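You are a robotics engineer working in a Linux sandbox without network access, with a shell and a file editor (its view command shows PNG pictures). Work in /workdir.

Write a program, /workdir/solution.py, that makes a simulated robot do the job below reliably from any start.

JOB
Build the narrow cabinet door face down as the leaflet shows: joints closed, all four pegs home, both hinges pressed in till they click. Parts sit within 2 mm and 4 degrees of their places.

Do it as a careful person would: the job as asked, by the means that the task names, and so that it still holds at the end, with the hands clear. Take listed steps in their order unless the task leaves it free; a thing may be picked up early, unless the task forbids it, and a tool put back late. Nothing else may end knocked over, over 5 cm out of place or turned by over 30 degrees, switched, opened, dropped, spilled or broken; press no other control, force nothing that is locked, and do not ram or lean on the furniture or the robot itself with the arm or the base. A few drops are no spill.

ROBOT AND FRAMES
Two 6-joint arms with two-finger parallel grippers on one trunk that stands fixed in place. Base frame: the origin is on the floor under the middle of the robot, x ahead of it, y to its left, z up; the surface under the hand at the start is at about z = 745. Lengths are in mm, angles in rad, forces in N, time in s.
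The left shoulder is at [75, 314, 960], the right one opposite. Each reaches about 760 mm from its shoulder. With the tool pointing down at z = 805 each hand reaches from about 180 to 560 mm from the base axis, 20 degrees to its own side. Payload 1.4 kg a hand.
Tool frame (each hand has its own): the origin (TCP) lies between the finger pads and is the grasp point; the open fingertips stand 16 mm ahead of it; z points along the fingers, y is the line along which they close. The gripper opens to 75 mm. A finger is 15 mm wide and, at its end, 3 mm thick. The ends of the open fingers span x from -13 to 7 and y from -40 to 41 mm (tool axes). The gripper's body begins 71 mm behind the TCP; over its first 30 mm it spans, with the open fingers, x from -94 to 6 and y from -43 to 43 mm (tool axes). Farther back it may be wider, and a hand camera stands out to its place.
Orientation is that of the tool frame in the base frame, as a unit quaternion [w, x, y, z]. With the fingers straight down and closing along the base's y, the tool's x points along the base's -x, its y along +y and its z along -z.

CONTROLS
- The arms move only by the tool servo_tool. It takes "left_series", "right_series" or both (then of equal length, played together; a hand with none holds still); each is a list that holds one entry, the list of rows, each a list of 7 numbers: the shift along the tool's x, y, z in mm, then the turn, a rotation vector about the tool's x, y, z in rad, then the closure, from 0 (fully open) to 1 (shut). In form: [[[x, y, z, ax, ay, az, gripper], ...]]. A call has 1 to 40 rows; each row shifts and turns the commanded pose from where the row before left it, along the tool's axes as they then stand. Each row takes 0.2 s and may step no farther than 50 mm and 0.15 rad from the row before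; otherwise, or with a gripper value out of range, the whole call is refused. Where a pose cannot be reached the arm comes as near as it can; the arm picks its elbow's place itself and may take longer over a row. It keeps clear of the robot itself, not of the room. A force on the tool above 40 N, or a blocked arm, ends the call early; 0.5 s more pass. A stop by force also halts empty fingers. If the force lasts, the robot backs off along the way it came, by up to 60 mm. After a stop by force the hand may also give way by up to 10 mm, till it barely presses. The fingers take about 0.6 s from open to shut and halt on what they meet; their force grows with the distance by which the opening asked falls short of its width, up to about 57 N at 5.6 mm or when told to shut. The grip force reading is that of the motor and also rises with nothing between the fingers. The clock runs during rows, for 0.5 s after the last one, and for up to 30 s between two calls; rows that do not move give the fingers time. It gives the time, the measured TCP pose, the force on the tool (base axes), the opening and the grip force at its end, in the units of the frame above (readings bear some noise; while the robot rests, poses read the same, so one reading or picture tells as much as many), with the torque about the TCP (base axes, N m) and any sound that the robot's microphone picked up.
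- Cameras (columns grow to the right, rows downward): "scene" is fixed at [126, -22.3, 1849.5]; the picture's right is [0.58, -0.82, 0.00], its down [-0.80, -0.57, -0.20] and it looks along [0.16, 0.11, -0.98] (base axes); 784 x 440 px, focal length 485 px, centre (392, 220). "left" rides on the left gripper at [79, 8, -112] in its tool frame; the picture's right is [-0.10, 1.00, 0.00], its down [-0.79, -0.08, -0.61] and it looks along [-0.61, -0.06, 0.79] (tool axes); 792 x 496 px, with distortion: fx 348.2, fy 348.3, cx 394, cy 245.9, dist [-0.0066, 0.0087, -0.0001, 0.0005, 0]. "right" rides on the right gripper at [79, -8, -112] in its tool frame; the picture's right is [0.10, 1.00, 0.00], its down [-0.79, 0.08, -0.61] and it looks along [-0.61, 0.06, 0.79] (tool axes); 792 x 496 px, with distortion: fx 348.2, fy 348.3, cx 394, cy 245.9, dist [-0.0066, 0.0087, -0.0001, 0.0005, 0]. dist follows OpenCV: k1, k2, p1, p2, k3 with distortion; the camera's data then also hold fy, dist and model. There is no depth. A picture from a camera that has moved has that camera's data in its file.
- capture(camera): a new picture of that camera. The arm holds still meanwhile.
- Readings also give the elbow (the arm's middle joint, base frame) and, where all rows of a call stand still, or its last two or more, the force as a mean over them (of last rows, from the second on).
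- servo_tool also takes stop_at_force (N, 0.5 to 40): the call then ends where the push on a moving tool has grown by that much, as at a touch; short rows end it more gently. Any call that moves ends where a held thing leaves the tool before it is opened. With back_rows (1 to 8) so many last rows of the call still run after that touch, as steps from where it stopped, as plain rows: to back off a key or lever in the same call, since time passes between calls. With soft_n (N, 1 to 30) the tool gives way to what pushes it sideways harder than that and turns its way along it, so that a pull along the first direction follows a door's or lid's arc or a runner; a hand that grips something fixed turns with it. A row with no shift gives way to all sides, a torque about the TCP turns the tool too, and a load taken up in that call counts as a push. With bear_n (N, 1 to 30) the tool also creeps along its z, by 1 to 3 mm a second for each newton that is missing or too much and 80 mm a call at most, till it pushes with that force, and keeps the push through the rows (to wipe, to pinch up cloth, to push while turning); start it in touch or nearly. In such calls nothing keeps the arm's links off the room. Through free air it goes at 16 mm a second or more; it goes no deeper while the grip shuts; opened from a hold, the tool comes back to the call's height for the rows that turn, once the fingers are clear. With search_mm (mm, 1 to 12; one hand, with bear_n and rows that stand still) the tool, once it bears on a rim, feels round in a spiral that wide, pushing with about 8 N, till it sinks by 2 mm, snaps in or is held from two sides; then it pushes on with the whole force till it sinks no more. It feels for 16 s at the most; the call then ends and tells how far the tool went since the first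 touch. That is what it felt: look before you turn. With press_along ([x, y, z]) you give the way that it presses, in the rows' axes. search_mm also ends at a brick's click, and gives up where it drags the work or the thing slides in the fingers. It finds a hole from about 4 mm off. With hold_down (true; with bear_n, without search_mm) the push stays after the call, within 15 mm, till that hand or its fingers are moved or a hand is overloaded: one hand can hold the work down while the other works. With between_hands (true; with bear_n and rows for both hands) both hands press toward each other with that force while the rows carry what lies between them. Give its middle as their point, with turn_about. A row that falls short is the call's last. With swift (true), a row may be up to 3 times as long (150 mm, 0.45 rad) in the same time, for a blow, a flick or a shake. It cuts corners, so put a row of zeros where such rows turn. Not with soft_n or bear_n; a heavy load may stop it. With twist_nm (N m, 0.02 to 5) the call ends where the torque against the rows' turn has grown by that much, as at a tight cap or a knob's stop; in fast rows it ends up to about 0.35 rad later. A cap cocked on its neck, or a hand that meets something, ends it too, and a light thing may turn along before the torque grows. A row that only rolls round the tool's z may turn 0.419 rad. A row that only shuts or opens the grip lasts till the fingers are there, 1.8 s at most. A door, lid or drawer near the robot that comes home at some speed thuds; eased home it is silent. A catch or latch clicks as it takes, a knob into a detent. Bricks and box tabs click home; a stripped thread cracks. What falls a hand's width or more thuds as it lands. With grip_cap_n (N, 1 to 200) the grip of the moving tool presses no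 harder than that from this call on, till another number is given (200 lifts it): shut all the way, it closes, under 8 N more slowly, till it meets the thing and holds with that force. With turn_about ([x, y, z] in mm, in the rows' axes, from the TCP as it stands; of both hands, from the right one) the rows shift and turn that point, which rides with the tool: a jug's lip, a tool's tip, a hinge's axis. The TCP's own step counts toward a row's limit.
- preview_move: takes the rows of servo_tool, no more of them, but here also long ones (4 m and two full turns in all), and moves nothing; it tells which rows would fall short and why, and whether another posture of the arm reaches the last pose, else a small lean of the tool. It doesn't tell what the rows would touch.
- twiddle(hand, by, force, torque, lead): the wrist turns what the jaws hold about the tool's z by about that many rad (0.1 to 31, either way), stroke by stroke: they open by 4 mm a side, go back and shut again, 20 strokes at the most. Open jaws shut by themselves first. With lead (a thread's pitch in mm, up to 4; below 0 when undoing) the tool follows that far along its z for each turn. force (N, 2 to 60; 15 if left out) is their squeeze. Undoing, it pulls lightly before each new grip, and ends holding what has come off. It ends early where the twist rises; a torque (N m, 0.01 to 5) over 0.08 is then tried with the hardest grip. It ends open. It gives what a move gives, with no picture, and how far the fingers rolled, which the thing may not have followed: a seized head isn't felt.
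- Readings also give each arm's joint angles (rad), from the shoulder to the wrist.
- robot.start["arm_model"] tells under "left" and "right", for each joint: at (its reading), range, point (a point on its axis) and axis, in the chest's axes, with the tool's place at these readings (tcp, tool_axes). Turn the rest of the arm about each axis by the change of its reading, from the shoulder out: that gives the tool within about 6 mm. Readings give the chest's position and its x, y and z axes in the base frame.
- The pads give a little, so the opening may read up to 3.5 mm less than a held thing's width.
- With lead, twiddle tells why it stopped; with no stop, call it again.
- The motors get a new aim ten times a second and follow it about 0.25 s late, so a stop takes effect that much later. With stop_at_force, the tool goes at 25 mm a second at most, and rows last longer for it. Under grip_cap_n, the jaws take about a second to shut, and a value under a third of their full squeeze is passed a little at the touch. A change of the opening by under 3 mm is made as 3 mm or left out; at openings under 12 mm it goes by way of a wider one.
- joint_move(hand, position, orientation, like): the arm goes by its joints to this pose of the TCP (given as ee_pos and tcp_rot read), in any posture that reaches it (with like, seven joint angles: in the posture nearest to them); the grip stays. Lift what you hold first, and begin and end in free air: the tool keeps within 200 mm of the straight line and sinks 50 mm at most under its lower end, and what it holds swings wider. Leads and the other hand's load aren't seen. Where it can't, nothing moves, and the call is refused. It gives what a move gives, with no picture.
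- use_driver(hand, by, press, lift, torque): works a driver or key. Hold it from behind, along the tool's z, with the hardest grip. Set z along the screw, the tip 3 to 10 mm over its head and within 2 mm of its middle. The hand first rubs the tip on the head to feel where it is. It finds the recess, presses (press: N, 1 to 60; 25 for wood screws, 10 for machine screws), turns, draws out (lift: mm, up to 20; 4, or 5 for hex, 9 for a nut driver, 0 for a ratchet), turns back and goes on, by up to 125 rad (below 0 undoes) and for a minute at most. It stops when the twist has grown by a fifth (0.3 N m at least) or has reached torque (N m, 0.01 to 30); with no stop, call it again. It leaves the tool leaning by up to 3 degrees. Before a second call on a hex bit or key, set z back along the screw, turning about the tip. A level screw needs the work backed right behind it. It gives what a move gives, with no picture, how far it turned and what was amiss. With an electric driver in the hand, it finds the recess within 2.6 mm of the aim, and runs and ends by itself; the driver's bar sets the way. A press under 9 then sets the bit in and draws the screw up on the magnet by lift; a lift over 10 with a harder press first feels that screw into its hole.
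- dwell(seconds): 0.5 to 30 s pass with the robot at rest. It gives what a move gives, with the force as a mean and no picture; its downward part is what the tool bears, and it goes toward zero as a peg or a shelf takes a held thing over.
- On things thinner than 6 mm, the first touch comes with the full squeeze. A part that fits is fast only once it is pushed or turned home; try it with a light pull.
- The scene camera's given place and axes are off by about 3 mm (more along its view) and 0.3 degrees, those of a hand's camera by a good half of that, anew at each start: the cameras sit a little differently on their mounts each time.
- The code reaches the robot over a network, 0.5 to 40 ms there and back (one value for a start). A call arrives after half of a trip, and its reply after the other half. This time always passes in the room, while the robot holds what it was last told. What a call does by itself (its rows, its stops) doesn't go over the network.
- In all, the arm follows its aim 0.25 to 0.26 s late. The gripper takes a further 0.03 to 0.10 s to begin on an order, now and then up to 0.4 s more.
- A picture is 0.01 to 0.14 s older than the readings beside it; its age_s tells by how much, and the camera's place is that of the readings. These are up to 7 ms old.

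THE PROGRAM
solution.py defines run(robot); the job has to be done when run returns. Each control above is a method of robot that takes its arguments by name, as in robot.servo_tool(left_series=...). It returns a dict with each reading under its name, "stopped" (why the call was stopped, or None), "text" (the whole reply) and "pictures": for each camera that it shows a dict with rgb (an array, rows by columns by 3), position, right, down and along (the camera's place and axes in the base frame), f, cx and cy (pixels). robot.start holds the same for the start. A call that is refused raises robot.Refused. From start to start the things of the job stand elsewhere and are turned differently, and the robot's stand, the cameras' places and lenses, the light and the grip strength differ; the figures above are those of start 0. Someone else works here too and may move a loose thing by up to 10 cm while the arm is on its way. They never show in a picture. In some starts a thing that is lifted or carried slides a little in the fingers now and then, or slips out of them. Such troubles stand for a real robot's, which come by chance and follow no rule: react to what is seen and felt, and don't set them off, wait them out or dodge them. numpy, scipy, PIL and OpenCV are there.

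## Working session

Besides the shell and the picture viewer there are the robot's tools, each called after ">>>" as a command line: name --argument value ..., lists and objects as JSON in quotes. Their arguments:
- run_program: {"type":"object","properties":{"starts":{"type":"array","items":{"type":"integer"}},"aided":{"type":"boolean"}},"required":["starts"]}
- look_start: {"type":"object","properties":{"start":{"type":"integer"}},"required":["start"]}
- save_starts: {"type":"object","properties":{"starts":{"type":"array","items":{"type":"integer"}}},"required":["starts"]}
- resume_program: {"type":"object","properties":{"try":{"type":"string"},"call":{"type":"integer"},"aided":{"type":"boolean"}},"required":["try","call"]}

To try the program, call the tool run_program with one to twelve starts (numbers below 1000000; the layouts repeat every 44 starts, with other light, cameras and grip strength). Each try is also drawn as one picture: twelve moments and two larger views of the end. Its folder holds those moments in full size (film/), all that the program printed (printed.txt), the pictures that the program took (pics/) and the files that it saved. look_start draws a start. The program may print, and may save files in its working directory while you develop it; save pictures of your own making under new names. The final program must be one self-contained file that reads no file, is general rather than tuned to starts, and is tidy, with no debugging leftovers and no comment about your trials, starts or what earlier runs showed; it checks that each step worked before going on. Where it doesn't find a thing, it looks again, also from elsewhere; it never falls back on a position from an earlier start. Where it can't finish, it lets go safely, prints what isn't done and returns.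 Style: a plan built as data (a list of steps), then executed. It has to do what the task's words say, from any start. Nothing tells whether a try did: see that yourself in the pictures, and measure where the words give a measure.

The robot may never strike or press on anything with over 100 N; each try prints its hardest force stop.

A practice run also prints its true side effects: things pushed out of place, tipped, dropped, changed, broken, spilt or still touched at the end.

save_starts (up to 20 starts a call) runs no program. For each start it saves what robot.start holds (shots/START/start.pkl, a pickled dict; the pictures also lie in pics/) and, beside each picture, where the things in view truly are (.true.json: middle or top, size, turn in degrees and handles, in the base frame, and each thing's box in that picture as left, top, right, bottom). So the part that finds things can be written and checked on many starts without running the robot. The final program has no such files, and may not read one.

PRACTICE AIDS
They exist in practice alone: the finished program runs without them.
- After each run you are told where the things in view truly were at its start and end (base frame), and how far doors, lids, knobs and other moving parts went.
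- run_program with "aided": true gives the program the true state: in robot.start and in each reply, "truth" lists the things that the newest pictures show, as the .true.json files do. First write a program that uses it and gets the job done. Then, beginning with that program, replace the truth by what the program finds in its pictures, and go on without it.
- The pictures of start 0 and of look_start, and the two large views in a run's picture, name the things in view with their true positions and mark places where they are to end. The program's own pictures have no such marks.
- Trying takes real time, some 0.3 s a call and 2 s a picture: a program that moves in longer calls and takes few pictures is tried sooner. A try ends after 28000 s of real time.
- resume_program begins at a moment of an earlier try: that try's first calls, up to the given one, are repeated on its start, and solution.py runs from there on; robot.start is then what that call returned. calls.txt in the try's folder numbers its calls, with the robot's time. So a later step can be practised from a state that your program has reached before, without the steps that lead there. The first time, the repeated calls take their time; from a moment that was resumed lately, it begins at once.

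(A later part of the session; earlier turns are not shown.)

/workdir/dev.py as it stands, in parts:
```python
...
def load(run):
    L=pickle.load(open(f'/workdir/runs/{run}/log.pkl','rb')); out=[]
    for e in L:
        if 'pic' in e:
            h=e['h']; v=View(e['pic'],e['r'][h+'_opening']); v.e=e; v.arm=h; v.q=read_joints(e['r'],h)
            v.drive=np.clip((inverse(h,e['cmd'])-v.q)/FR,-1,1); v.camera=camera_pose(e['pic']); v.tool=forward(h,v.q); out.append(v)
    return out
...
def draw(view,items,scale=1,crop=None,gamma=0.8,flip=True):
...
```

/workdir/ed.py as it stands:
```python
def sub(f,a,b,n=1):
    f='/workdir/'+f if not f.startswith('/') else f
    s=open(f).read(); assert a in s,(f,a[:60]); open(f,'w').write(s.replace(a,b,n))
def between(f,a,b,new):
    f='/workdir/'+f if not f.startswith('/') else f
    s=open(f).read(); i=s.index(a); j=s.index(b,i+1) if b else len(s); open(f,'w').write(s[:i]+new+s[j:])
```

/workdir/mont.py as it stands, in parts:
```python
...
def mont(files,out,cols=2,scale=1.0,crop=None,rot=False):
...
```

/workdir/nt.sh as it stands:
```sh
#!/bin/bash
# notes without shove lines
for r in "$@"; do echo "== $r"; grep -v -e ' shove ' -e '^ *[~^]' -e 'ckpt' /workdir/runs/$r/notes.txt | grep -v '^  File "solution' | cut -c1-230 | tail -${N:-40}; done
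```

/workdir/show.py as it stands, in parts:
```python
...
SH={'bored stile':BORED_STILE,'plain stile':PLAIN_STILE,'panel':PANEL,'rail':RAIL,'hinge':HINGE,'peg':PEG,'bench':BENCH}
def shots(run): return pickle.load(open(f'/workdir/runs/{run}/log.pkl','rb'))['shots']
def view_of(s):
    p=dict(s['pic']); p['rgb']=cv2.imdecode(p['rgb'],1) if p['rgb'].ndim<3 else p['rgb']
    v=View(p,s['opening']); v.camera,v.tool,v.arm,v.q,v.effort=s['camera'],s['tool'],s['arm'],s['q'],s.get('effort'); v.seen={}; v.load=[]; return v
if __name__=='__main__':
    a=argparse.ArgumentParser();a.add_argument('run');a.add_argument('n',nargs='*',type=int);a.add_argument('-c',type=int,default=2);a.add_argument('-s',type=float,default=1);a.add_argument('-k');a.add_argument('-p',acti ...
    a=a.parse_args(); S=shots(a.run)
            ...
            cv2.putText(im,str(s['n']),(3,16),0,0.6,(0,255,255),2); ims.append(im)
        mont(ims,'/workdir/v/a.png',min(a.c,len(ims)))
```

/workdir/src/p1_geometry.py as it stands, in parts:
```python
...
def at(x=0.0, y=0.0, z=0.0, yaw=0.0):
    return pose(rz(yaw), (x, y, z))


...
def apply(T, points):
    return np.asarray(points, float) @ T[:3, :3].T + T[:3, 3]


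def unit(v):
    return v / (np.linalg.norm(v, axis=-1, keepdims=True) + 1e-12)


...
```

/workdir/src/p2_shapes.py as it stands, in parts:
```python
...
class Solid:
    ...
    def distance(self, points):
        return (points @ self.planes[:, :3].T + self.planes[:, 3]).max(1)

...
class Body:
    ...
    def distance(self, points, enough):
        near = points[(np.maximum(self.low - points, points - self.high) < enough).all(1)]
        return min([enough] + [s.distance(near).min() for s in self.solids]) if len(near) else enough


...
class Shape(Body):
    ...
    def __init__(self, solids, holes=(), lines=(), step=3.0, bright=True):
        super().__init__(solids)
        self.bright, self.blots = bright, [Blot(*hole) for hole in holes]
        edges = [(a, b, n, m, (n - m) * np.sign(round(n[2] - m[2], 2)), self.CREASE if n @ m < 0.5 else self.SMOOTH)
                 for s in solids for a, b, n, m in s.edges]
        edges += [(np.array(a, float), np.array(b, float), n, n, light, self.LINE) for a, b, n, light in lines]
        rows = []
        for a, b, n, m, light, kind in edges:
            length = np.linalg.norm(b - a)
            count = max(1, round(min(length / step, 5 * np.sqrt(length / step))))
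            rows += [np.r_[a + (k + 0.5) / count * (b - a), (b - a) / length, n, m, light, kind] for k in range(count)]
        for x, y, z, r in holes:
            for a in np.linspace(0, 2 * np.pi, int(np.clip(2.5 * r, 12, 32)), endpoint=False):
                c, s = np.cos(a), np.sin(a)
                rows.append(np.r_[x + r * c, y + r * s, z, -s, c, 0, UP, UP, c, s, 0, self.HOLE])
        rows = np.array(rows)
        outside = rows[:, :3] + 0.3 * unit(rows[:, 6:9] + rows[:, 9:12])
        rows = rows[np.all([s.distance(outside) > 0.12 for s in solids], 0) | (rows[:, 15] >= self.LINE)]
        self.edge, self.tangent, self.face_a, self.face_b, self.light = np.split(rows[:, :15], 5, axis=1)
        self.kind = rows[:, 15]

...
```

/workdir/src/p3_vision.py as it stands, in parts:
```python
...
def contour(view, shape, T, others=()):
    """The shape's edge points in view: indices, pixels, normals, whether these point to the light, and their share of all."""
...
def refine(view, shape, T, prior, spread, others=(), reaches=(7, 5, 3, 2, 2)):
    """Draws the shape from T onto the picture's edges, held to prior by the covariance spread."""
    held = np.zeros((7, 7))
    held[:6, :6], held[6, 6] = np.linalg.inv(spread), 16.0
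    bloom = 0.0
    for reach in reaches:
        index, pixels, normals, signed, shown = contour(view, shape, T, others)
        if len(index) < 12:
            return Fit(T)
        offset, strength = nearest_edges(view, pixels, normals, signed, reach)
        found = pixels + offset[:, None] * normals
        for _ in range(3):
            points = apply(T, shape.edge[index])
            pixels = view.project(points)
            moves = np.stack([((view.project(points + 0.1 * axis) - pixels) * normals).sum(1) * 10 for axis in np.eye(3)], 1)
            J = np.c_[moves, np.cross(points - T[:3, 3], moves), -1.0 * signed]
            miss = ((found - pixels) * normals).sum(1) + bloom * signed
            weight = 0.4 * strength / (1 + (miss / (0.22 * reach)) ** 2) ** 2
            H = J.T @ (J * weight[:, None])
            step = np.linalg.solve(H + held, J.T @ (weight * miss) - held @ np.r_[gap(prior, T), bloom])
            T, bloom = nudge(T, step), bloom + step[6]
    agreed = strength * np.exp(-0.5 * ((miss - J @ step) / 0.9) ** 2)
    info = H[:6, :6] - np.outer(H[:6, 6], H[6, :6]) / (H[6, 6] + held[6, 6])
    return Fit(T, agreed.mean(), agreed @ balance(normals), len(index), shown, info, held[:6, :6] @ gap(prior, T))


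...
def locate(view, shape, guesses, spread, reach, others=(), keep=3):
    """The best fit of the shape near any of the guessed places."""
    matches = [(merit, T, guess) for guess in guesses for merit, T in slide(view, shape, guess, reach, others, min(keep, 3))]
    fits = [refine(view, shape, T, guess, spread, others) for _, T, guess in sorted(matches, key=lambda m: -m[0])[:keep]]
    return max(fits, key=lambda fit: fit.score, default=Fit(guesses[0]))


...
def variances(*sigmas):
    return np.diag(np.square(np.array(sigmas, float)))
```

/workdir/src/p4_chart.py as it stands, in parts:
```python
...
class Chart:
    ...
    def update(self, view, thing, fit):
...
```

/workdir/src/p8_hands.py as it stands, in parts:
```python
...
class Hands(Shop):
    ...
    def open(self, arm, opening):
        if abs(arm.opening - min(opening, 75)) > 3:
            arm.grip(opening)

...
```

>>> run_program --starts '[0,3,9,30,41,42]' --aided true

```text
start 0: the program ran to its end; ended at 322 s after 136 calls; force stops 0; side effects: none; picture: runs/025_start0/film.png
truly, at the start (base frame, mm): bored stile middle [501.0, 46.0, 763.0], turned -90.0 degrees; plain stile middle [367.0, 427.0, 763.0], turned -6.0 degrees; door rail middle [266.0, -87.0, 763.0], turned -81.0 degrees; door rail middle [310.0, -289.0, 763.0], turned 90.0 degrees; raised door panel middle [455.0, -239.0, 760.0], turned -90.0 degrees; walnut peg middle [451.0, 326.0, 772.0], turned -90.0 degrees; walnut peg middle [451.0, 281.0, 772.0], turned -90.0 degrees; walnut peg middle [501.0, 326.0, 772.0], turned -90.0 degrees; walnut peg middle [501.0, 281.0, 772.0], turned -90.0 degrees; press-in hinge middle [290.0, 304.0, 790.0], turned -90.0 degrees; press-in hinge middle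 [224.0, 250.0, 760.0], turned -89.0 degrees; door layout board middle [488.0, 46.0, 756.0], turned -90.0 degrees; cabinet door leaflet middle [651.0, 46.0, 887.0], turned -90.0 degrees
truly, at the end (base frame, mm): bored stile middle [501.0, 46.0, 763.0], turned -90.0 degrees; plain stile middle [367.0, 427.0, 763.0], turned -6.0 degrees; door rail middle [266.0, -87.0, 763.0], turned -81.0 degrees; door rail middle [310.0, -289.0, 763.0], turned 90.0 degrees; raised door panel middle [455.0, -239.0, 760.0], turned -90.0 degrees; walnut peg middle [451.0, 281.0, 772.0], turned -90.0 degrees; walnut peg middle [501.0, 326.0, 772.0], turned -90.0 degrees; walnut peg middle [501.0, 281.0, 772.0], turned -90.0 degrees; press-in hinge middle [504.0, 108.0, 798.0], turned -90.0 degrees; press-in hinge middle [224.0, 250.0, 760.0], turned -89.0 degrees; door layout board middle [488.0, 46.0, 756.0], turned -90.0 degrees; cabinet door leaflet middle [651.0, 46.0, 887.0], turned -90.0 degrees; folded orange t-shirt middle [404.0, -531.0, 774.0], turned -89.0 degrees; folded orange t-shirt middle [412.0, -528.0, 754.0], turned -91.0 degrees

start 3: the program ran to its end; ended at 485 s after 217 calls; force stops 0; side effects: none; picture: runs/025_start3/film.png
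truly, at the start (base frame, mm): bored stile middle [551.0, 46.0, 763.0], turned -90.0 degrees; plain stile middle [446.0, 411.0, 763.0], turned 0.0 degrees; door rail middle [364.0, -160.0, 763.0], turned -11.0 degrees; door rail middle [360.0, -289.0, 763.0], turned 90.0 degrees; raised door panel middle [505.0, -239.0, 760.0], turned -90.0 degrees; walnut peg middle [501.0, 326.0, 772.0], turned -90.0 degrees; walnut peg middle [501.0, 281.0, 772.0], turned -90.0 degrees; walnut peg middle [551.0, 326.0, 772.0], turned -90.0 degrees; walnut peg middle [551.0, 281.0, 772.0], turned -90.0 degrees; press-in hinge middle [315.0, 320.0, 766.0], turned 98.0 degrees; press-in hinge middle [464.0, 308.0, 771.0], turned 88.0 degrees; door layout board middle [538.0, 46.0, 756.0], turned -90.0 degrees
truly, at the end (base frame, mm): bored stile middle [549.0, 46.0, 763.0], turned -89.0 degrees; plain stile middle [446.0, 411.0, 763.0], turned 0.0 degrees; door rail middle [364.0, -160.0, 763.0], turned -11.0 degrees; door rail middle [360.0, -289.0, 763.0], turned 90.0 degrees; raised door panel middle [505.0, -239.0, 760.0], turned -90.0 degrees; walnut peg middle [501.0, 326.0, 772.0], turned -90.0 degrees; walnut peg middle [551.0, 326.0, 772.0], turned -90.0 degrees; press-in hinge middle [550.0, 109.0, 798.0], turned -89.0 degrees; press-in hinge middle [465.0, 307.0, 771.0], turned 88.0 degrees; door layout board middle [538.0, 46.0, 756.0], turned -90.0 degrees; cabinet door leaflet middle [701.0, 46.0, 887.0], turned -90.0 degrees; folded orange t-shirt middle [454.0, -531.0, 774.0], turned -89.0 degrees; folded orange t-shirt middle [462.0, -528.0, 754.0], turned -91.0 degrees

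start 9: the program ran to its end; ended at 349 s after 120 calls; force stops 0; side effects: none; picture: runs/025_start9/film.png
truly, at the start (base frame, mm): bored stile middle [461.0, 111.0, 763.0], turned -90.0 degrees; plain stile middle [359.0, 477.0, 763.0], turned 0.0 degrees; door rail middle [271.0, -32.0, 763.0], turned -174.0 degrees; door rail middle [243.0, -162.0, 763.0], turned -31.0 degrees; raised door panel middle [414.0, -173.0, 760.0], turned -90.0 degrees; walnut peg middle [414.0, 392.0, 772.0], turned -90.0 degrees; walnut peg middle [413.0, 347.0, 772.0], turned -90.0 degrees; walnut peg middle [464.0, 391.0, 772.0], turned -90.0 degrees; walnut peg middle [463.0, 346.0, 772.0], turned -90.0 degrees; press-in hinge middle [227.0, 367.0, 766.0], turned 46.0 degrees; press-in hinge middle [322.0, 385.0, 766.0], turned -78.0 degrees; door layout board middle [449.0, 111.0, 756.0], turned -90.0 degrees; cabinet door leaflet middle [612.0, 110.0, 887.0], turned -90.0 degrees
truly, at the end (base frame, mm): bored stile middle [461.0, 111.0, 763.0], turned -90.0 degrees; plain stile middle [359.0, 477.0, 763.0], turned 0.0 degrees; door rail middle [271.0, -32.0, 763.0], turned -174.0 degrees; door rail middle [243.0, -162.0, 763.0], turned -31.0 degrees; raised door panel middle [414.0, -173.0, 760.0], turned -90.0 degrees; walnut peg middle [414.0, 392.0, 772.0], turned -90.0 degrees; walnut peg middle [413.0, 347.0, 772.0], turned -90.0 degrees; walnut peg middle [464.0, 391.0, 772.0], turned -90.0 degrees; walnut peg middle [463.0, 346.0, 772.0], turned -90.0 degrees; press-in hinge middle [373.0, 111.0, 790.0], turned 1.0 degrees; press-in hinge middle [322.0, 385.0, 766.0], turned -78.0 degrees; door layout board middle [449.0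, 111.0, 756.0], turned -90.0 degrees; cabinet door leaflet middle [612.0, 110.0, 887.0], turned -90.0 degrees

start 30: the program ran to its end; ended at 400 s after 157 calls; force stops 0; side effects: none; picture: runs/025_start30/film.png
truly, at the start (base frame, mm): bored stile middle [451.0, 146.0, 763.0], turned -90.0 degrees; plain stile middle [346.0, 511.0, 763.0], turned 0.0 degrees; door rail middle [235.0, 47.0, 763.0], turned -112.0 degrees; door rail middle [246.0, -197.0, 763.0], turned 98.0 degrees; raised door panel middle [405.0, -139.0, 760.0], turned -90.0 degrees; walnut peg middle [401.0, 426.0, 772.0], turned -90.0 degrees; walnut peg middle [401.0, 381.0, 772.0], turned -90.0 degrees; walnut peg middle [451.0, 426.0, 772.0], turned -90.0 degrees; walnut peg middle [451.0, 381.0, 772.0], turned -90.0 degrees; press-in hinge middle [240.0, 404.0, 790.0], turned -90.0 degrees; press-in hinge middle [334.0, 446.0, 766.0], turned -175.0 degrees; door layout board middle [438.0, 146.0, 756.0], turned -90.0 degrees; cabinet door leaflet middle [601.0, 146.0, 887.0], turned -90.0 degrees
truly, at the end (base frame, mm): bored stile middle [449.0, 146.0, 763.0], turned -89.0 degrees; plain stile middle [346.0, 511.0, 763.0], turned 0.0 degrees; door rail middle [235.0, 47.0, 763.0], turned -112.0 degrees; door rail middle [246.0, -197.0, 763.0], turned 98.0 degrees; raised door panel middle [405.0, -139.0, 760.0], turned -90.0 degrees; walnut peg middle [401.0, 426.0, 772.0], turned -90.0 degrees; walnut peg middle [401.0, 381.0, 772.0], turned -90.0 degrees; walnut peg middle [451.0, 426.0, 772.0], turned -90.0 degrees; walnut peg middle [451.0, 381.0, 772.0], turned -90.0 degrees; press-in hinge middle [451.0, 208.0, 798.0], turned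 -89.0 degrees; press-in hinge middle [319.0, -32.0, 790.0], turned 5.0 degrees; door layout board middle [438.0, 146.0, 756.0], turned -90.0 degrees; cabinet door leaflet middle [601.0, 146.0, 887.0], turned -90.0 degrees; folded orange t-shirt middle [354.0, -431.0, 774.0], turned -89.0 degrees; folded orange t-shirt middle [363.0, -428.0, 754.0], turned -91.0 degrees

start 41: the program ran to its end; ended at 454 s after 186 calls; force stops 0; side effects: none; picture: runs/025_start41/film.png
truly, at the start (base frame, mm): bored stile middle [450.0, -4.0, 763.0], turned -90.0 degrees; plain stile middle [332.0, 400.0, 763.0], turned 4.0 degrees; door rail middle [252.0, -102.0, 763.0], turned -31.0 degrees; door rail middle [217.0, -243.0, 763.0], turned -94.0 degrees; raised door panel middle [405.0, -289.0, 760.0], turned -90.0 degrees; walnut peg middle [401.0, 276.0, 772.0], turned -90.0 degrees; walnut peg middle [401.0, 231.0, 772.0], turned -90.0 degrees; walnut peg middle [451.0, 276.0, 772.0], turned -90.0 degrees; walnut peg middle [451.0, 231.0, 772.0], turned -90.0 degrees; press-in hinge middle [222.0, 274.0, 766.0], turned -45.0 degrees; press-in hinge middle [530.0, 330.0, 766.0], turned 93.0 degrees; door layout board middle [438.0, -4.0, 756.0], turned -90.0 degrees; cabinet door leaflet middle [601.0, -4.0, 887.0], turned -90.0 degrees
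truly, at the end (base frame, mm): bored stile middle [441.0, -2.0, 763.0], turned -89.0 degrees; plain stile middle [332.0, 400.0, 763.0], turned 4.0 degrees; door rail middle [252.0, -102.0, 763.0], turned -31.0 degrees; door rail middle [217.0, -243.0, 763.0], turned -94.0 degrees; raised door panel middle [405.0, -289.0, 760.0], turned -90.0 degrees; walnut peg middle [401.0, 276.0, 772.0], turned -90.0 degrees; walnut peg middle [401.0, 231.0, 772.0], turned -90.0 degrees; walnut peg middle [451.0, 276.0, 772.0], turned -90.0 degrees; walnut peg middle [451.0, 231.0, 772.0], turned -90.0 degrees; press-in hinge middle [222.0, 274.0, 766.0], turned -45.0 degrees; press-in hinge middle [361.0, 56.0, 790.0], turned -90.0 degrees; door layout board middle [438.0, -4.0, 756.0], turned -90.0 degrees; cabinet door leaflet middle [601.0, -4.0, 887.0], turned -90.0 degrees; folded orange t-shirt middle [354.0, -581.0, 774.0], turned -89.0 degrees; folded orange t-shirt middle [362.0, -578.0, 754.0], turned -91.0 degrees

start 42: the program ran to its end; ended at 935 s after 279 calls; force stops 1, the hardest at 40 N; side effects: dr hinge1 on the floor; dr hinge0 is still touched; picture: runs/025_start42/film.png
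truly, at the start (base frame, mm): bored stile middle [556.0, 107.0, 763.0], turned -90.0 degrees; plain stile middle [452.0, 472.0, 763.0], turned 0.0 degrees; door rail middle [349.0, -202.0, 763.0], turned 38.0 degrees; door rail middle [332.0, -36.0, 763.0], turned 99.0 degrees; raised door panel middle [510.0, -178.0, 760.0], turned -90.0 degrees; walnut peg middle [507.0, 387.0, 772.0], turned -90.0 degrees; walnut peg middle [507.0, 342.0, 772.0], turned -90.0 degrees; walnut peg middle [557.0, 387.0, 772.0], turned -90.0 degrees; walnut peg middle [557.0, 342.0, 772.0], turned -90.0 degrees; press-in hinge middle [445.0, 359.0, 766.0], turned -16.0 degrees; press-in hinge middle [286.0, 301.0, 761.0], turned -89.0 degrees; door layout board middle [544.0, 107.0, 756.0], turned -90.0 degrees
truly, at the end (base frame, mm): bored stile middle [541.0, 106.0, 763.0], turned -86.0 degrees; plain stile middle [452.0, 472.0, 763.0], turned 0.0 degrees; door rail middle [349.0, -202.0, 763.0], turned 38.0 degrees; door rail middle [332.0, -36.0, 763.0], turned 99.0 degrees; raised door panel middle [510.0, -178.0, 760.0], turned -90.0 degrees; walnut peg middle [507.0, 387.0, 772.0], turned -90.0 degrees; walnut peg middle [507.0, 342.0, 772.0], turned -90.0 degrees; walnut peg middle [557.0, 342.0, 772.0], turned -90.0 degrees; press-in hinge middle [237.0, 328.0, 959.0], turned -89.0 degrees; folded orange t-shirt middle [454.0, -481.0, 774.0], turned -89.0 degrees; folded orange t-shirt middle [462.0, -478.0, 754.0], turned -91.0 degrees; door layout board middle [544.0, 107.0, 756.0], turned -90.0 degrees; cabinet door leaflet middle [707.0, 106.0, 887.0], turned -90.0 degrees
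```

```bash
cd /workdir; N=45 ./nt.sh 025_start0 025_start3 | cut -c1-260
```

```text
== 025_start0
[32] STEP left hinge
[32] find plain stile
[34] find panel
[38] find rail
[40] fetch hinge left 0.33 True [-212.09  259.11    1.31] 3.93 grip [-3.41  0.   61.93] [ 0.34  0.   -0.94]
[55] took hinge left False 17.20 [-0.01 -1.17 -1.7  -0.4   0.77  0.06]
[55] SETBACK left hinge: the hinge has dodged the fingers
[58] find hinge
[60] fetch hinge left 2.40 True [-211.5   259.72    0.2 ] 0.00 grip [-3.72  0.   76.93] [ 0.34  0.   -0.94]
[65] SETBACK left hinge: the hinge is not where it was
[67] find hinge
[69] fetch hinge left 2.79 True [-211.37  259.92    0.27] 0.00 grip [-1.88  0.   44.59] [ 0.17  0.   -0.98]
[76] took hinge left False 17.40 [ 0.22 -1.08 -0.69  0.17  0.09  0.02]
[76] SETBACK left hinge: the hinge has dodged the fingers
[79] find hinge
[81] fetch hinge left 4.91 True [-211.35  260.52    0.3 ] 0.00 grip [-2.66  0.   62.64] [ 0.17  0.   -0.98]
[89] took hinge left True 17.40 [ 1.22  0.24  0.27 -0.2   0.05 -0.15]
[91] hold left [ 6.69  0.08 62.12] [ 0.18 -9.72  0.31]
[105] over True [-0.11  0.18 -0.47 -0.01 -0.    0.01] [ 6.81 -0.   62.2 ] [0.31 0.23 0.52]
[108] stooped [ 2.54 -1.43 11.52 -0.01 -0.    0.01] [ 0.    0.02 -0.   -0.   -0.    0.  ] [ 1.99 -0.45 -3.87]
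[121] touch [ 0.74  0.3   4.49  0.   -0.   -0.  ] [ 6.86  0.01 62.18]
[126] press 8 [-0.12 -0.73  2.03 -0.   -0.01 -0.  ] [ -0.1   -0.21 -10.06]   
[127] press 12 [-0.51 -0.11  1.56  0.   -0.    0.  ] [  1.39  -1.16 -14.37]   
[128] press 16 [-0.12 -0.2   2.6   0.   -0.   -0.  ] [  1.15  -0.92 -19.09]   
[129] press 20 [-1.25 -0.11  1.44  0.01 -0.   -0.  ] [  3.07  -1.82 -23.14]   
[130] press 24 [-3.76  1.82 -0.85  0.01  0.01  0.  ] [  3.11  -1.63 -27.72]   
[131] SETBACK left hinge: the left arm was stopped: stopped in row 7 (left hand): the arm was blocked; the commanded pose is now the measured one
[136] FAILED left hinge
== 025_start3
[32] STEP left hinge
[32] find plain stile
[34] find panel
[38] find rail
[40] find hinge
[44] fetch hinge left 9.14 False [-270.07  269.05   21.19] 104.98 grip [11.94 -0.   50.91] [-0.98  0.   -0.17]
[55] SETBACK left hinge: the hinge is not reached by the fingers
[57] find hinge
[59] fetch hinge left 10.67 False [-269.91  269.01   21.29] 104.95 grip [ 8.5  -0.   35.99] [-0.87  0.    0.5 ]
[70] took hinge left True 17.10 [-0.43 -0.44 -0.42 -0.36  0.3  -0.88]
[80] fetch hinge right 5.36 False [-209.23   95.1    20.95] 104.98 grip [ 8.5   0.   48.01] [-0.87  0.   -0.5 ]
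[93] took hinge right True 17.10 [ 0.42  0.28  3.94 -1.07  0.06  0.81]
[104] SETBACK left hinge: the hinge did not stay where it was put
[106] find rail
[108] find hinge
[112] unconfirmed hinge False 2.19 0.51
[114] unconfirmed hinge False 0.07 None
[116] fetch hinge left 0.20 True [-169.88  -62.8    -0.03] 0.05 grip [-4.49  0.   60.19] [ 0.64  0.   -0.77]
[125] took hinge left True 17.40 [-0.67  0.04  0.35 -0.11  0.27 -0.3 ]
[127] hold left [35.3  -0.71 48.44] [-20.69 -36.65 -56.9 ]
[142] over True [-0.56 -0.09 -0.88  0.   -0.   -0.  ] [35.24 -0.56 48.15] [0.26 0.19 0.43]
[144] stooped [-0.28  0.16  6.59  0.01  0.   -0.  ] [ 0.   -0.   -0.   -0.01  0.   -0.  ] [ 0.2  -0.55 -0.07]
[147] touch [-0.3   0.47  4.1  -0.    0.   -0.  ] [35.23 -0.53 48.1 ]
[154] press 8 [ 0.01 -3.03  1.9  -0.   -0.01 -0.  ] [  0.2   -0.44 -10.87]   
[155] press 12 [ 0.47 -1.18  0.74 -0.   -0.01 -0.  ] [  1.61  -0.93 -16.04]   
[156] press 16 [-1.1  -2.51 -0.57 -0.   -0.   -0.  ] [  1.15  -1.41 -19.07]   
[157] SETBACK left hinge: the left arm was stopped: stopped in row 7 (left hand): the arm was blocked; the commanded pose is now the measured one
[162] find rail
[166] fetch hinge left 0.20 True [ 3.33 61.44  4.53] 1.07 grip [-4.79  0.   59.2 ] [ 0.77  0.   -0.64]
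[177] took hinge left True 17.40 [ 0.37 -0.77  0.5   0.13  0.3  -0.31]
[177] hold left [41.78 -0.62 41.48] [ -0.7  -50.58  -1.25]
[187] over True [-0.48  0.48 -0.86 -0.   -0.01 -0.  ] [40.6  -0.65 39.32] [0.52 0.25 0.89]
[188] stooped [ 0.11 -1.24  7.95 -0.01 -0.   -0.  ] [ 0.   -0.   -0.   -0.01  0.    0.  ] [ 0.45 -0.53  1.62]
[192] touch [-1.76  1.12  3.65  0.01  0.01  0.  ] [40.69 -0.63 39.24]
[208] press 8 [ 1.01 -0.61  1.61 -0.01 -0.    0.  ] [ 3.67 -2.31 -9.32]   
[209] press 12 [ 2.18 -1.34  0.38 -0.01 -0.    0.  ] [  1.8   -1.95 -12.8 ]   
[210] press 16 [ 1.26 -1.   -1.13 -0.    0.    0.  ] [  2.31  -1.85 -15.79]   
[211] press 20 [ 0.99 -2.47 -2.02 -0.    0.    0.  ] [  5.56  -2.81 -21.68]   
[212] SETBACK left hinge: the left arm was stopped: stopped in row 7 (left hand): the arm was blocked; the commanded pose is now the measured one
[217] FAILED left hinge
```

```bash
cd /workdir; N=60 ./nt.sh 025_start9 025_start30 025_start41 025_start42 | grep -v -e '\] find [pr]' | cut -c1-170
```

```text
== 025_start9
[32] STEP left hinge
[40] find hinge
[44] fetch hinge left 5.52 False [-262.83  279.06   23.12] 102.69 grip [ 9.95 -0.   45.49] [-0.87  0.   -0.5 ]
[55] SETBACK left hinge: the hinge is not reached by the fingers
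[57] find hinge
[59] fetch hinge left 6.20 False [-263.63  277.71   25.74] 104.96 grip [12.41 -0.   69.41] [-0.94  0.   -0.34]
[71] took hinge left False 17.20 [ 4.04  2.28 -1.19  0.49 -0.46 -0.42]
[71] SETBACK left hinge: the hinge has dodged the fingers
[74] find hinge
[76] find hinge
[78] fetch hinge left 7.00 False [-267.79  273.54   23.24] 104.49 grip [11.61 -0.   36.8 ] [-0.94  0.   -0.34]
[89] took hinge left False 17.20 [-1.34 -0.07 -1.16  0.2   0.51  0.51]
[89] SETBACK left hinge: the hinge has dodged the fingers
[92] find hinge
[94] fetch hinge left 7.51 False [-265.11  275.56   23.29] 104.48 grip [11.94 -0.   58.91] [-0.98  0.   -0.17]
[103] took hinge left True 17.20 [ 0.16  0.2   0.3  -0.34  0.41  0.44]
[113] fetch hinge right 0.34 True [-87.42   0.67  -0.03] 0.03 grip [-4.91  0.   58.18] [ 0.87  0.   -0.5 ]
[118] SETBACK left hinge: the hinge is not where it was
[120] FAILED left hinge
== 025_start30
[32] STEP left hinge
[40] find hinge
[44] fetch hinge left 0.32 True [-210.6   257.73    0.09] 0.00 grip [-2.66  0.   62.64] [ 0.17  0.   -0.98]
[52] took hinge left True 17.10 [ 1.11  0.02  0.77  0.05 -0.28 -0.25]
[54] hold left [ 6.63  0.23 61.6 ] [-0.06 -9.73 -0.79]
[60] over True [ 0.04 -0.13  0.52  0.   -0.    0.  ] [ 6.74  0.32 61.62] [0.31 0.27 0.53]
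[63] stooped [-2.77  1.07  3.56  0.    0.02  0.  ] [ 0. -0. -0.  0. -0.  0.] [0.94 0.26 0.08]
[65] touch [-0.57  0.51  3.4   0.    0.02 -0.01] [ 6.79  0.29 61.61]
[70] press 8 [-0.14  0.26  2.13  0.    0.   -0.  ] [  1.38  -0.62 -12.85]   
[71] press 12 [-0.58  0.87  1.78  0.    0.   -0.  ] [ -0.46  -0.28 -18.18]   
[72] press 16 [-0.71  0.23  1.19  0.   -0.   -0.  ] [ -0.5   -0.36 -21.77]   
[73] press 20 [-1.72  0.46  1.1   0.01  0.   -0.  ] [  0.21  -0.85 -24.67]   
[74] press 24 [-3.26  1.1  -2.59  0.01  0.01 -0.  ] [  1.27  -1.21 -27.84]   
[75] press 28 [-5.    1.5  -3.37  0.01  0.01 -0.  ] [  0.35  -1.12 -31.63]   
[77] pressed [-0.25  0.26  0.99  0.   -0.   -0.  ] [ 6.75  0.28 61.59]
[80] left [-0.35 -0.56  1.17  0.01  0.01 -0.01]
[80] TRUTH boredsti [449, 146, 763] y1 t0; plainsti [346, 511, 763] y90 t0; presshin [451, 208, 798] y1 t0; presshin [334, 446, 766] y-85 t105;
[80] STEP right hinge
[80] fetch hinge left 10.46 False [-109.55  267.45   21.83] 105.01 grip [ 8.5  -0.   35.99] [-0.87  0.    0.5 ]
[88] took hinge left True 17.10 [ 0.5  -0.77 -0.7  -0.09 -0.1  -0.2 ]
[99] fetch hinge right 5.34 False [-128.99  -22.66   20.97] 104.97 grip [ 8.5   0.   48.01] [-0.87  0.   -0.5 ]
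[104] SETBACK right hinge: the hinge is not where it was
[106] find hinge
[108] fetch hinge left 6.30 False [-129.    -22.22   21.11] 105.15 grip [11.94 -0.   50.91] [-0.98  0.   -0.17]
[120] took hinge left True 17.40 [-0.52  1.46 -0.37  0.45  0.25 -0.24]
[129] fetch hinge right 0.23 True [-133.18 -179.41   -1.75] 1.01 grip [-4.49  0.   60.19] [ 0.64  0.   -0.77]
[133] SETBACK right hinge: the hinge is not where it was
[137] find hinge
[139] fetch hinge right 1.33 True [-132.37 -174.85   -0.02] 0.00 grip [-4.91  0.   58.18] [ 0.87  0.   -0.5 ]
[147] took hinge right False 17.40 [ 0.25  0.21 -0.03  0.01  0.05 -0.07]
[147] SETBACK right hinge: the hinge has dodged the fingers
[150] find hinge
[152] fetch hinge right 2.10 True [-133.33 -176.75    3.12] 3.97 grip [-8.02  0.   40.26] [ 0.77  0.   -0.64]
[155] SETBACK right hinge: the hinge is not where it was
[157] FAILED right hinge
== 025_start41
[32] STEP left hinge
[40] fetch hinge left 10.45 False [ 45.05 332.6   21.07] 104.81 grip [ 7.34 -0.   34.78] [-0.77  0.    0.64]
[52] took hinge left True 17.30 [0.31 0.41 0.74 0.19 0.13 0.23]
[68] SETBACK left hinge: the hinge did not stay where it was put
[70] find hinge
[72] fetch hinge right 5.35 False [-90.58  93.04  21.03] 105.06 grip [ 8.5   0.   48.01] [-0.87  0.   -0.5 ]
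[84] took hinge right False 17.30 [ 1.47  0.99  1.24  0.21 -0.01  0.1 ]
[84] SETBACK left hinge: the hinge has dodged the fingers
[87] find hinge
[89] find hinge
[93] fetch hinge right 6.23 False [-91.89  91.05  21.47] 103.83 grip [10.93  0.   62.68] [-0.94  0.   -0.34]
[103] took hinge right True 17.30 [ 0.72  0.59  2.8  -0.02  0.01  1.11]
[120] fetch hinge left 0.21 True [-128.5  -234.01   -0.11] 1.38 grip [-4.79  0.   59.2 ] [ 0.77  0.   -0.64]
[135] took hinge left True 17.50 [-0.53  0.93 -0.07  0.24 -0.04  0.97]
[137] hold left [43.13 -0.51 41.  ] [-37.21 -36.73 -80.25]
[138] SETBACK left hinge: the left arm was stopped: stopped in row 5 (left hand): the held thing left the tool; the commanded pose is now the measured one
[145] find hinge
[147] unconfirmed hinge True 47.19 None
[149] fetch hinge left 0.21 True [-132.57 -227.62    0.06] 0.00 grip [-4.79  0.   59.2 ] [ 0.77  0.   -0.64]
[161] took hinge left True 17.30 [ 0.58 -0.15  1.1   0.02 -0.2   0.02]
[163] hold left [41.27  0.52 41.12] [-38.79 -37.48 -80.08]
[170] over True [-0.48  0.38 -0.48 -0.   -0.   -0.01] [41.3   0.42 41.1 ] [0.24 0.2  0.54]
[173] stooped [-2.86  1.34  3.66  0.01  0.01 -0.01] [ 0. -0. -0. -0.  0.  0.] [ 0.14 -0.07 -0.41]
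[175] SETBACK left hinge: the hinge is not safe in the hand
[186] FAILED left hinge
== 025_start42
[32] STEP left hinge
[40] find hinge
[44] fetch hinge left 5.58 False [-95.46 286.48  22.59] 105.09 grip [ 8.5   0.   48.01] [-0.87  0.   -0.5 ]
[53] took hinge left True 17.30 [ 0.23 -0.17 -0.59  0.07 -0.15  0.64]
[66] SETBACK left hinge: the hinge did not stay where it was put
[68] find hinge
[70] fetch hinge left 0.35 True [-211.43   60.19    0.17] 0.00 grip [-4.03  0.   61.11] [ 0.5   0.   -0.87]
[78] took hinge left True 17.30 [ 0.25  0.59 -0.47  0.2   0.06  0.01]
[80] hold left [26.62  0.08 55.44] [ 15.86 -27.1   58.59]
[91] over True [-0.16  0.39 -1.11  0.01 -0.01  0.  ] [26.73  0.03 55.52] [0.27 0.24 0.49]
[94] stooped [-2.54 -0.36  5.1   0.    0.01  0.  ] [ 0. -0. -0. -0.  0. -0.] [ 0.12 -0.8  -0.27]
[96] SETBACK left hinge: the hinge is not safe in the hand
[98] SETBACK in recovery: the left arm was stopped: stopped in row 13 (left hand): the force on the tool passed its limit at 40 N (the readings are from after the stop); 
[101] SETBACK in recovery: the hinge is not safe in the hand
[104] SETBACK in recovery: the hinge is not safe in the hand
[104] find hinge
[106] unconfirmed hinge False 1.02 0.39
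[108] unconfirmed hinge False 0.22 None
[110] unconfirmed hinge False 0.02 None
[114] unconfirmed hinge False 1.65 0.42
[116] unconfirmed hinge False 0.01 None
[118] unconfirmed hinge False 0.01 None
[122] unconfirmed hinge False 1.19 0.41
[124] unconfirmed hinge False 0.03 None
[126] unconfirmed hinge False 0.01 None
[132] unconfirmed hinge False 1.49 0.40
[134] unconfirmed hinge False 0.03 None
[136] unconfirmed hinge False 0.02 None
[154] unconfirmed hinge False 4.22 0.38
[156] unconfirmed hinge False 0.01 None
[158] unconfirmed hinge False 0.02 None
[162] unconfirmed hinge False 0.47 0.40
[164] unconfirmed hinge False 0.01 None
[166] unconfirmed hinge False 0.01 None
[171] unconfirmed hinge False 1.34 0.40
[173] unconfirmed hinge False 0.00 None
[175] unconfirmed hinge False 0.01 None
[197] unconfirmed hinge False 2.48 0.40
[199] unconfirmed hinge False 0.01 None
[201] unconfirmed hinge False 0.01 None
[213] SETBACK left hinge: the hinge is not to be found
[215] find hinge
[277] SETBACK left hinge: the hinge is not to be found
[279] FAILED left hinge
```

```bash
cd /workdir; cat > multi.py <<'EOF'
"""multi.py [-s scale -c cols -k crop -p] run:n,n run:n"""
from show import *
a=argparse.ArgumentParser();a.add_argument('x',nargs='*');a.add_argument('-c',type=int,default=4);a.add_argument('-s',type=float,default=1.5);a.add_argument('-k',default='262,70,522,290');a.add_argument('-p',action='store_true')
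a=a.parse_args(); ims=[]
for x in a.x:
    run,ns=x.split(':'); S=shots(run.replace('_','_start') if 'start' not in run else run)
    for n in map(int,ns.split(',')):
        s=min(S,key=lambda s:abs(s['n']-n)); v=view_of(s)
        im=draw(v,[] if a.p else [(SH[nm],T,(255,200,0) if h and sc else (0,255,0) if sc else (0,0,255)) for nm,T,sc,h in s['things'] if nm!='bench' or sc],a.s,[int(x) for x in a.k.split(',')] if a.k!='-' else None)
        cv2.putText(im,'%s:%d'%(run.split('_')[1],s['n']),(3,16),0,0.6,(0,255,255),2); ims.append(im)
import os
if os.path.exists('/workdir/v/a.png'): os.remove('/workdir/v/a.png')
mont(ims,'/workdir/v/a.png',min(a.c,len(ims)))
EOF
python3 multi.py 025_0:55,65,76 025_30:104,133,147,155 025_41:175 025_42:96 025_9:71,89,118
```

```text
(no output)
```

View /workdir/v/a.png

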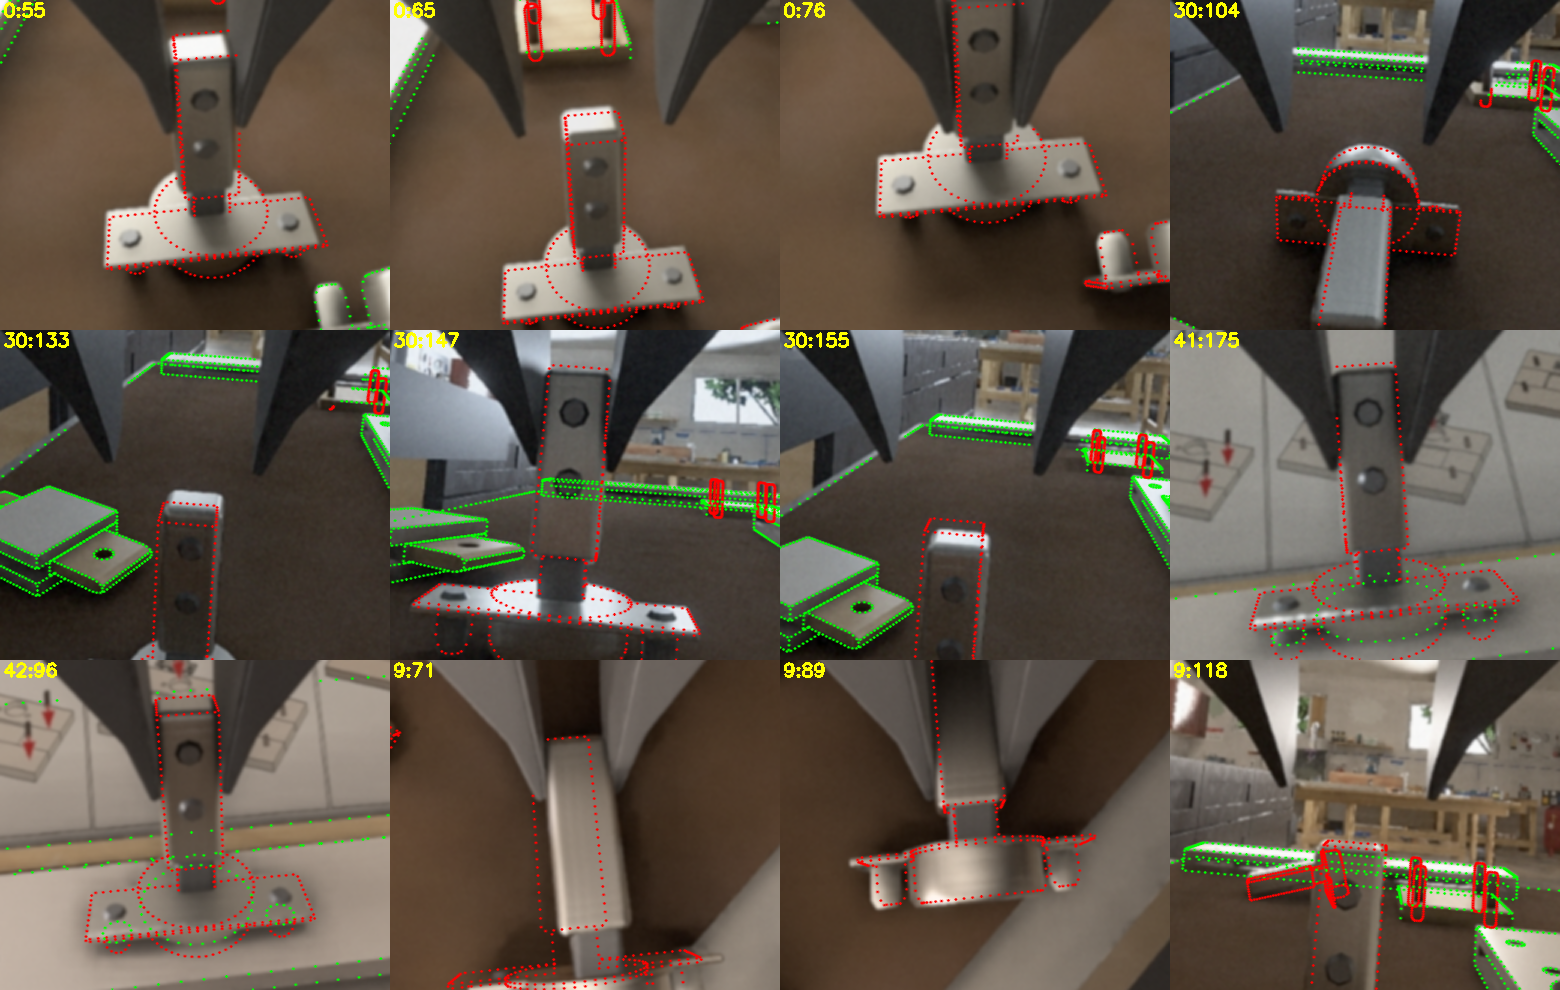

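```bash
cd /workdir; python3 - <<'EOF'
import pickle,glob,collections
keys=collections.Counter()
for f in glob.glob('runs/02[045]*/log.pkl'):
    for n,name,r in pickle.load(open(f,'rb'))['log']:
        keys.update(r.keys())
        if 'ound' in r['text'] or 'hear' in r['text']: print(f,n,[ (k,r[k]) for k in r if 'ound' in k or 'hear' in k], r['text'][-100:])
print(keys)
L=pickle.load(open('runs/025_start30/log.pkl','rb'))['log']
print([r['text'] for n,_,r in L if n==75][0])
EOF
python3 show.py 025_start41 -l 160 176; python3 multi.py -p -k - -s 1 -c 2 025_41:163,165 025_30:56,77
```

```text
runs/025_start30/log.pkl 72 [('heard', 'snap')] .2, 959.9]
chest axes: [[1.0, 0.0, 0.0003], [0.0, 1.0, 0.0001], [-0.0003, -0.0001, 1.0]]
heard: snap
runs/025_start42/log.pkl 204 [('heard', 'thud, thud, thud')] 0.0], [0.0, 1.0, 0.0], [0.0, 0.0, 1.0]]
heard: thud, thud, thud
stops so far: 1, the hardest at 40 N
runs/025_start0/log.pkl 129 [('heard', 'snap')] -0.3, 0.0, 960.0]
chest axes: [[1.0, 0.0, 0.0005], [0.0, 1.0, 0.0], [-0.0005, 0.0, 1.0]]
heard: snap
runs/024_start0/log.pkl 465 [('heard', 'thud, thud, thud')] st axes: [[1.0, 0.0, 0.0], [0.0, 1.0, 0.0], [0.0, 0.0, 1.0]]
heard: thud, thud, thud
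stops so far: 1
runs/025_start3/log.pkl 156 [('heard', 'snap')] 0.4, -0.1, 960.1]
chest axes: [[1.0, 0.0, 0.0003], [0.0, 1.0, 0.0], [-0.0003, 0.0, 1.0]]
heard: snap
Counter({'stopped': 917, 'text': 917, 'time': 917, 'left_ee_pos': 917, 'left_tcp_rot': 917, 'left_ft_force': 917, 'left_moment': 917, 'left_opening': 917, 'left_finger_force': 917, 'left_joint angles': 917, 'left_elbow': 917, 'right_ee_pos': 917, 'right_tcp_rot': 917, 'right_ft_force': 917, 'right_moment': 917, 'right_opening': 917, 'right_finger_force': 917, 'right_joint angles': 917, 'right_elbow': 917, 'chest position': 917, 'chest axes': 917, 'left_mean force': 863, 'right_mean force': 863, "left joints allow a turn about the tool's z of": 651, 'stops so far': 235, "right joints allow a turn about the tool's z of": 219, 'heard': 5, 'stopped in row 7 (left hand)': 3, 'stopped in row 5 (left hand)': 1, 'stopped in row 13 (left hand)': 1, 'stopped in row 8 (left hand)': 1})
time: 199.4
left_ee_pos: [441.8, 211.6, 817.0]
left_tcp_rot: [0.04, -0.005, 0.999, 0.003]
left_ft_force: [-1.2, 0.8, 31.6]
left_mean force: [-0.35, 1.12, 31.63]
left_moment: [-0.05, -0.16, -0.02]
left_opening: 17.1
left_finger_force: 59.3
left_joint angles: [0.213, 0.684, 0.0, 1.555, 0.826, 1.593, 0.22]
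left_elbow: [242.8, 260.9, 1164.8]
right_ee_pos: [253.1, -336.4, 997.7]
right_tcp_rot: [-0.008, -0.003, 1.0, 0.0]
right_ft_force: [-0.1, -1.0, -1.4]
right_mean force: [-0.21, 0.14, -0.02]
right_moment: [0.0, 0.01, 0.0]
right_opening: 75.0
right_finger_force: 0.1
right_joint angles: [-0.15, -0.106, 0.0, 1.859, 1.405, 1.574, -0.155]
right_elbow: [52.1, -298.9, 1222.0]
left joints allow a turn about the tool's z of: [2.269, -1.745]
chest position: [-0.5, -0.3, 959.9]
chest axes: [[1.0, 0.0, 0.0005], [0.0, 1.0, 0.0002], [-0.0005, -0.0002, 1.0]]
161 l pan:0.72 hin:0.52
163 l pan:0.93 *hin:0.50
165 l bor:0.79 *hin:0.33
170 l bor:0.81 *hin:0.32
175 l bor:0.82 *hin:-
```

View /workdir/v/a.png

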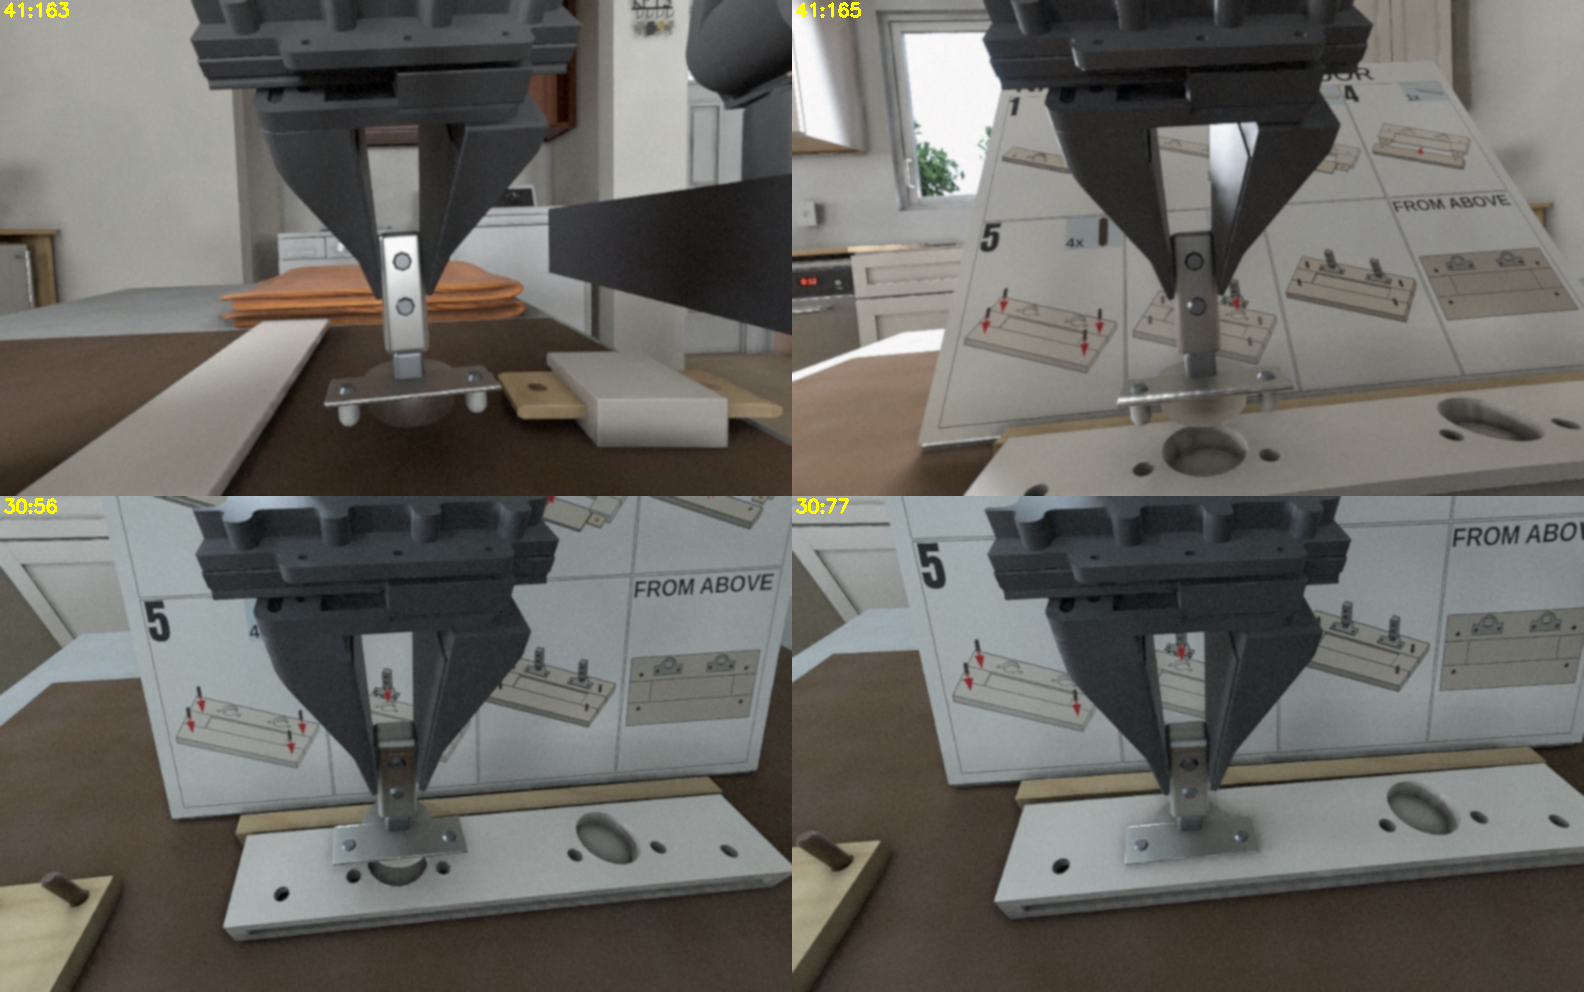

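```bash
cd /workdir; cat > t_close.py <<'EOF'
from show import *
import glob
np.set_printoptions(precision=2,suppress=True,linewidth=200)
def data(pattern,name,far=230):
    for run in sorted(glob.glob('runs/'+pattern)):
        for s in shots(run[5:]):
            v=None
            for nm,T,sc,h in s['things']:
                if nm!=name or np.linalg.norm(apply(T,SH[nm].middle)-s['camera'][:3,3])>far: continue
                v=v or view_of(s); scr=[(T2,SH[n2].solids) for n2,T2,_,_ in s['things'] if T2 is not T and n2!='bench']
                c=contour(v,SH[nm],T,scr)
                if len(c[0])>60 and c[4]>.4: yield run,s,v,T,h,scr
if __name__=='__main__':
  for name,pat in (('hinge','025_start[039]*'),('rail','017*')):
    R=[];S=variances(1.5,1.5,1.5,.02,.02,.02)
    for run,s,v,T,h,scr in data(pat,name):
        f=refine(v,SH[name],T,T,S,scr); T2=at(*(v.camera[:2,0]*70))@T; g=locate(v,SH[name],[T2],S*9,20,scr)
        R.append((f.score,g.score if g.count>60 else np.nan,h))
    R=np.array(R); print(name,len(R),'present',np.percentile(R[:,0],[0,3,10,50,90]),'held',np.percentile(R[R[:,2]>0,0],[0,10,50]),'absent',np.nanpercentile(R[:,1],[50,90,97,100]))
EOF
python3 t_close.py; python3 - <<'EOF'
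from ed import sub
sub('src/p2_shapes.py',"""        outside = rows[:, :3] + 0.3 * unit(rows[:, 6:9] + rows[:, 9:12])
        rows = rows[np.all([s.distance(outside) > 0.12 for s in solids], 0) | (rows[:, 15] >= self.LINE)]
""","""        bare = [s.distance(rows[:, :3] + 0.3 * rows[:, k:k + 3]) > 0.1 for s in solids for k in (6, 9)]
        rows = rows[np.all(bare, 0) | (rows[:, 15] >= self.LINE)]
""")
EOF
python3 t_close.py; python3 - <<'EOF'
from ed import sub
sub('src/p3_vision.py',"agreed = strength * np.exp(-0.5 * ((miss - J @ step) / 0.9) ** 2)","agreed = strength * np.exp(-0.5 * (miss - J @ step) ** 2 / (0.65 + 0.1 * (moves ** 2).sum(1)))")
EOF
python3 t_close.py
```

```text
hinge 108 present [0.22 0.34 0.37 0.51 0.6 ] held [0.34 0.36 0.49] absent [0.09 0.15 0.19 0.22]
rail 34 present [0.37 0.5  0.55 0.68 0.75] held [0.54 0.56 0.65] absent [0.03 0.13 0.14 0.19]
hinge 108 present [0.22 0.37 0.42 0.54 0.61] held [0.38 0.41 0.51] absent [0.1  0.16 0.17 0.22]
rail 34 present [0.37 0.6  0.64 0.79 0.88] held [0.64 0.66 0.79] absent [0.04 0.12 0.14 0.15]
hinge 108 present [0.26 0.39 0.46 0.59 0.65] held [0.43 0.45 0.58] absent [0.11 0.17 0.19 0.24]
rail 34 present [0.4  0.65 0.69 0.82 0.9 ] held [0.66 0.69 0.82] absent [0.04 0.13 0.14 0.16]
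```

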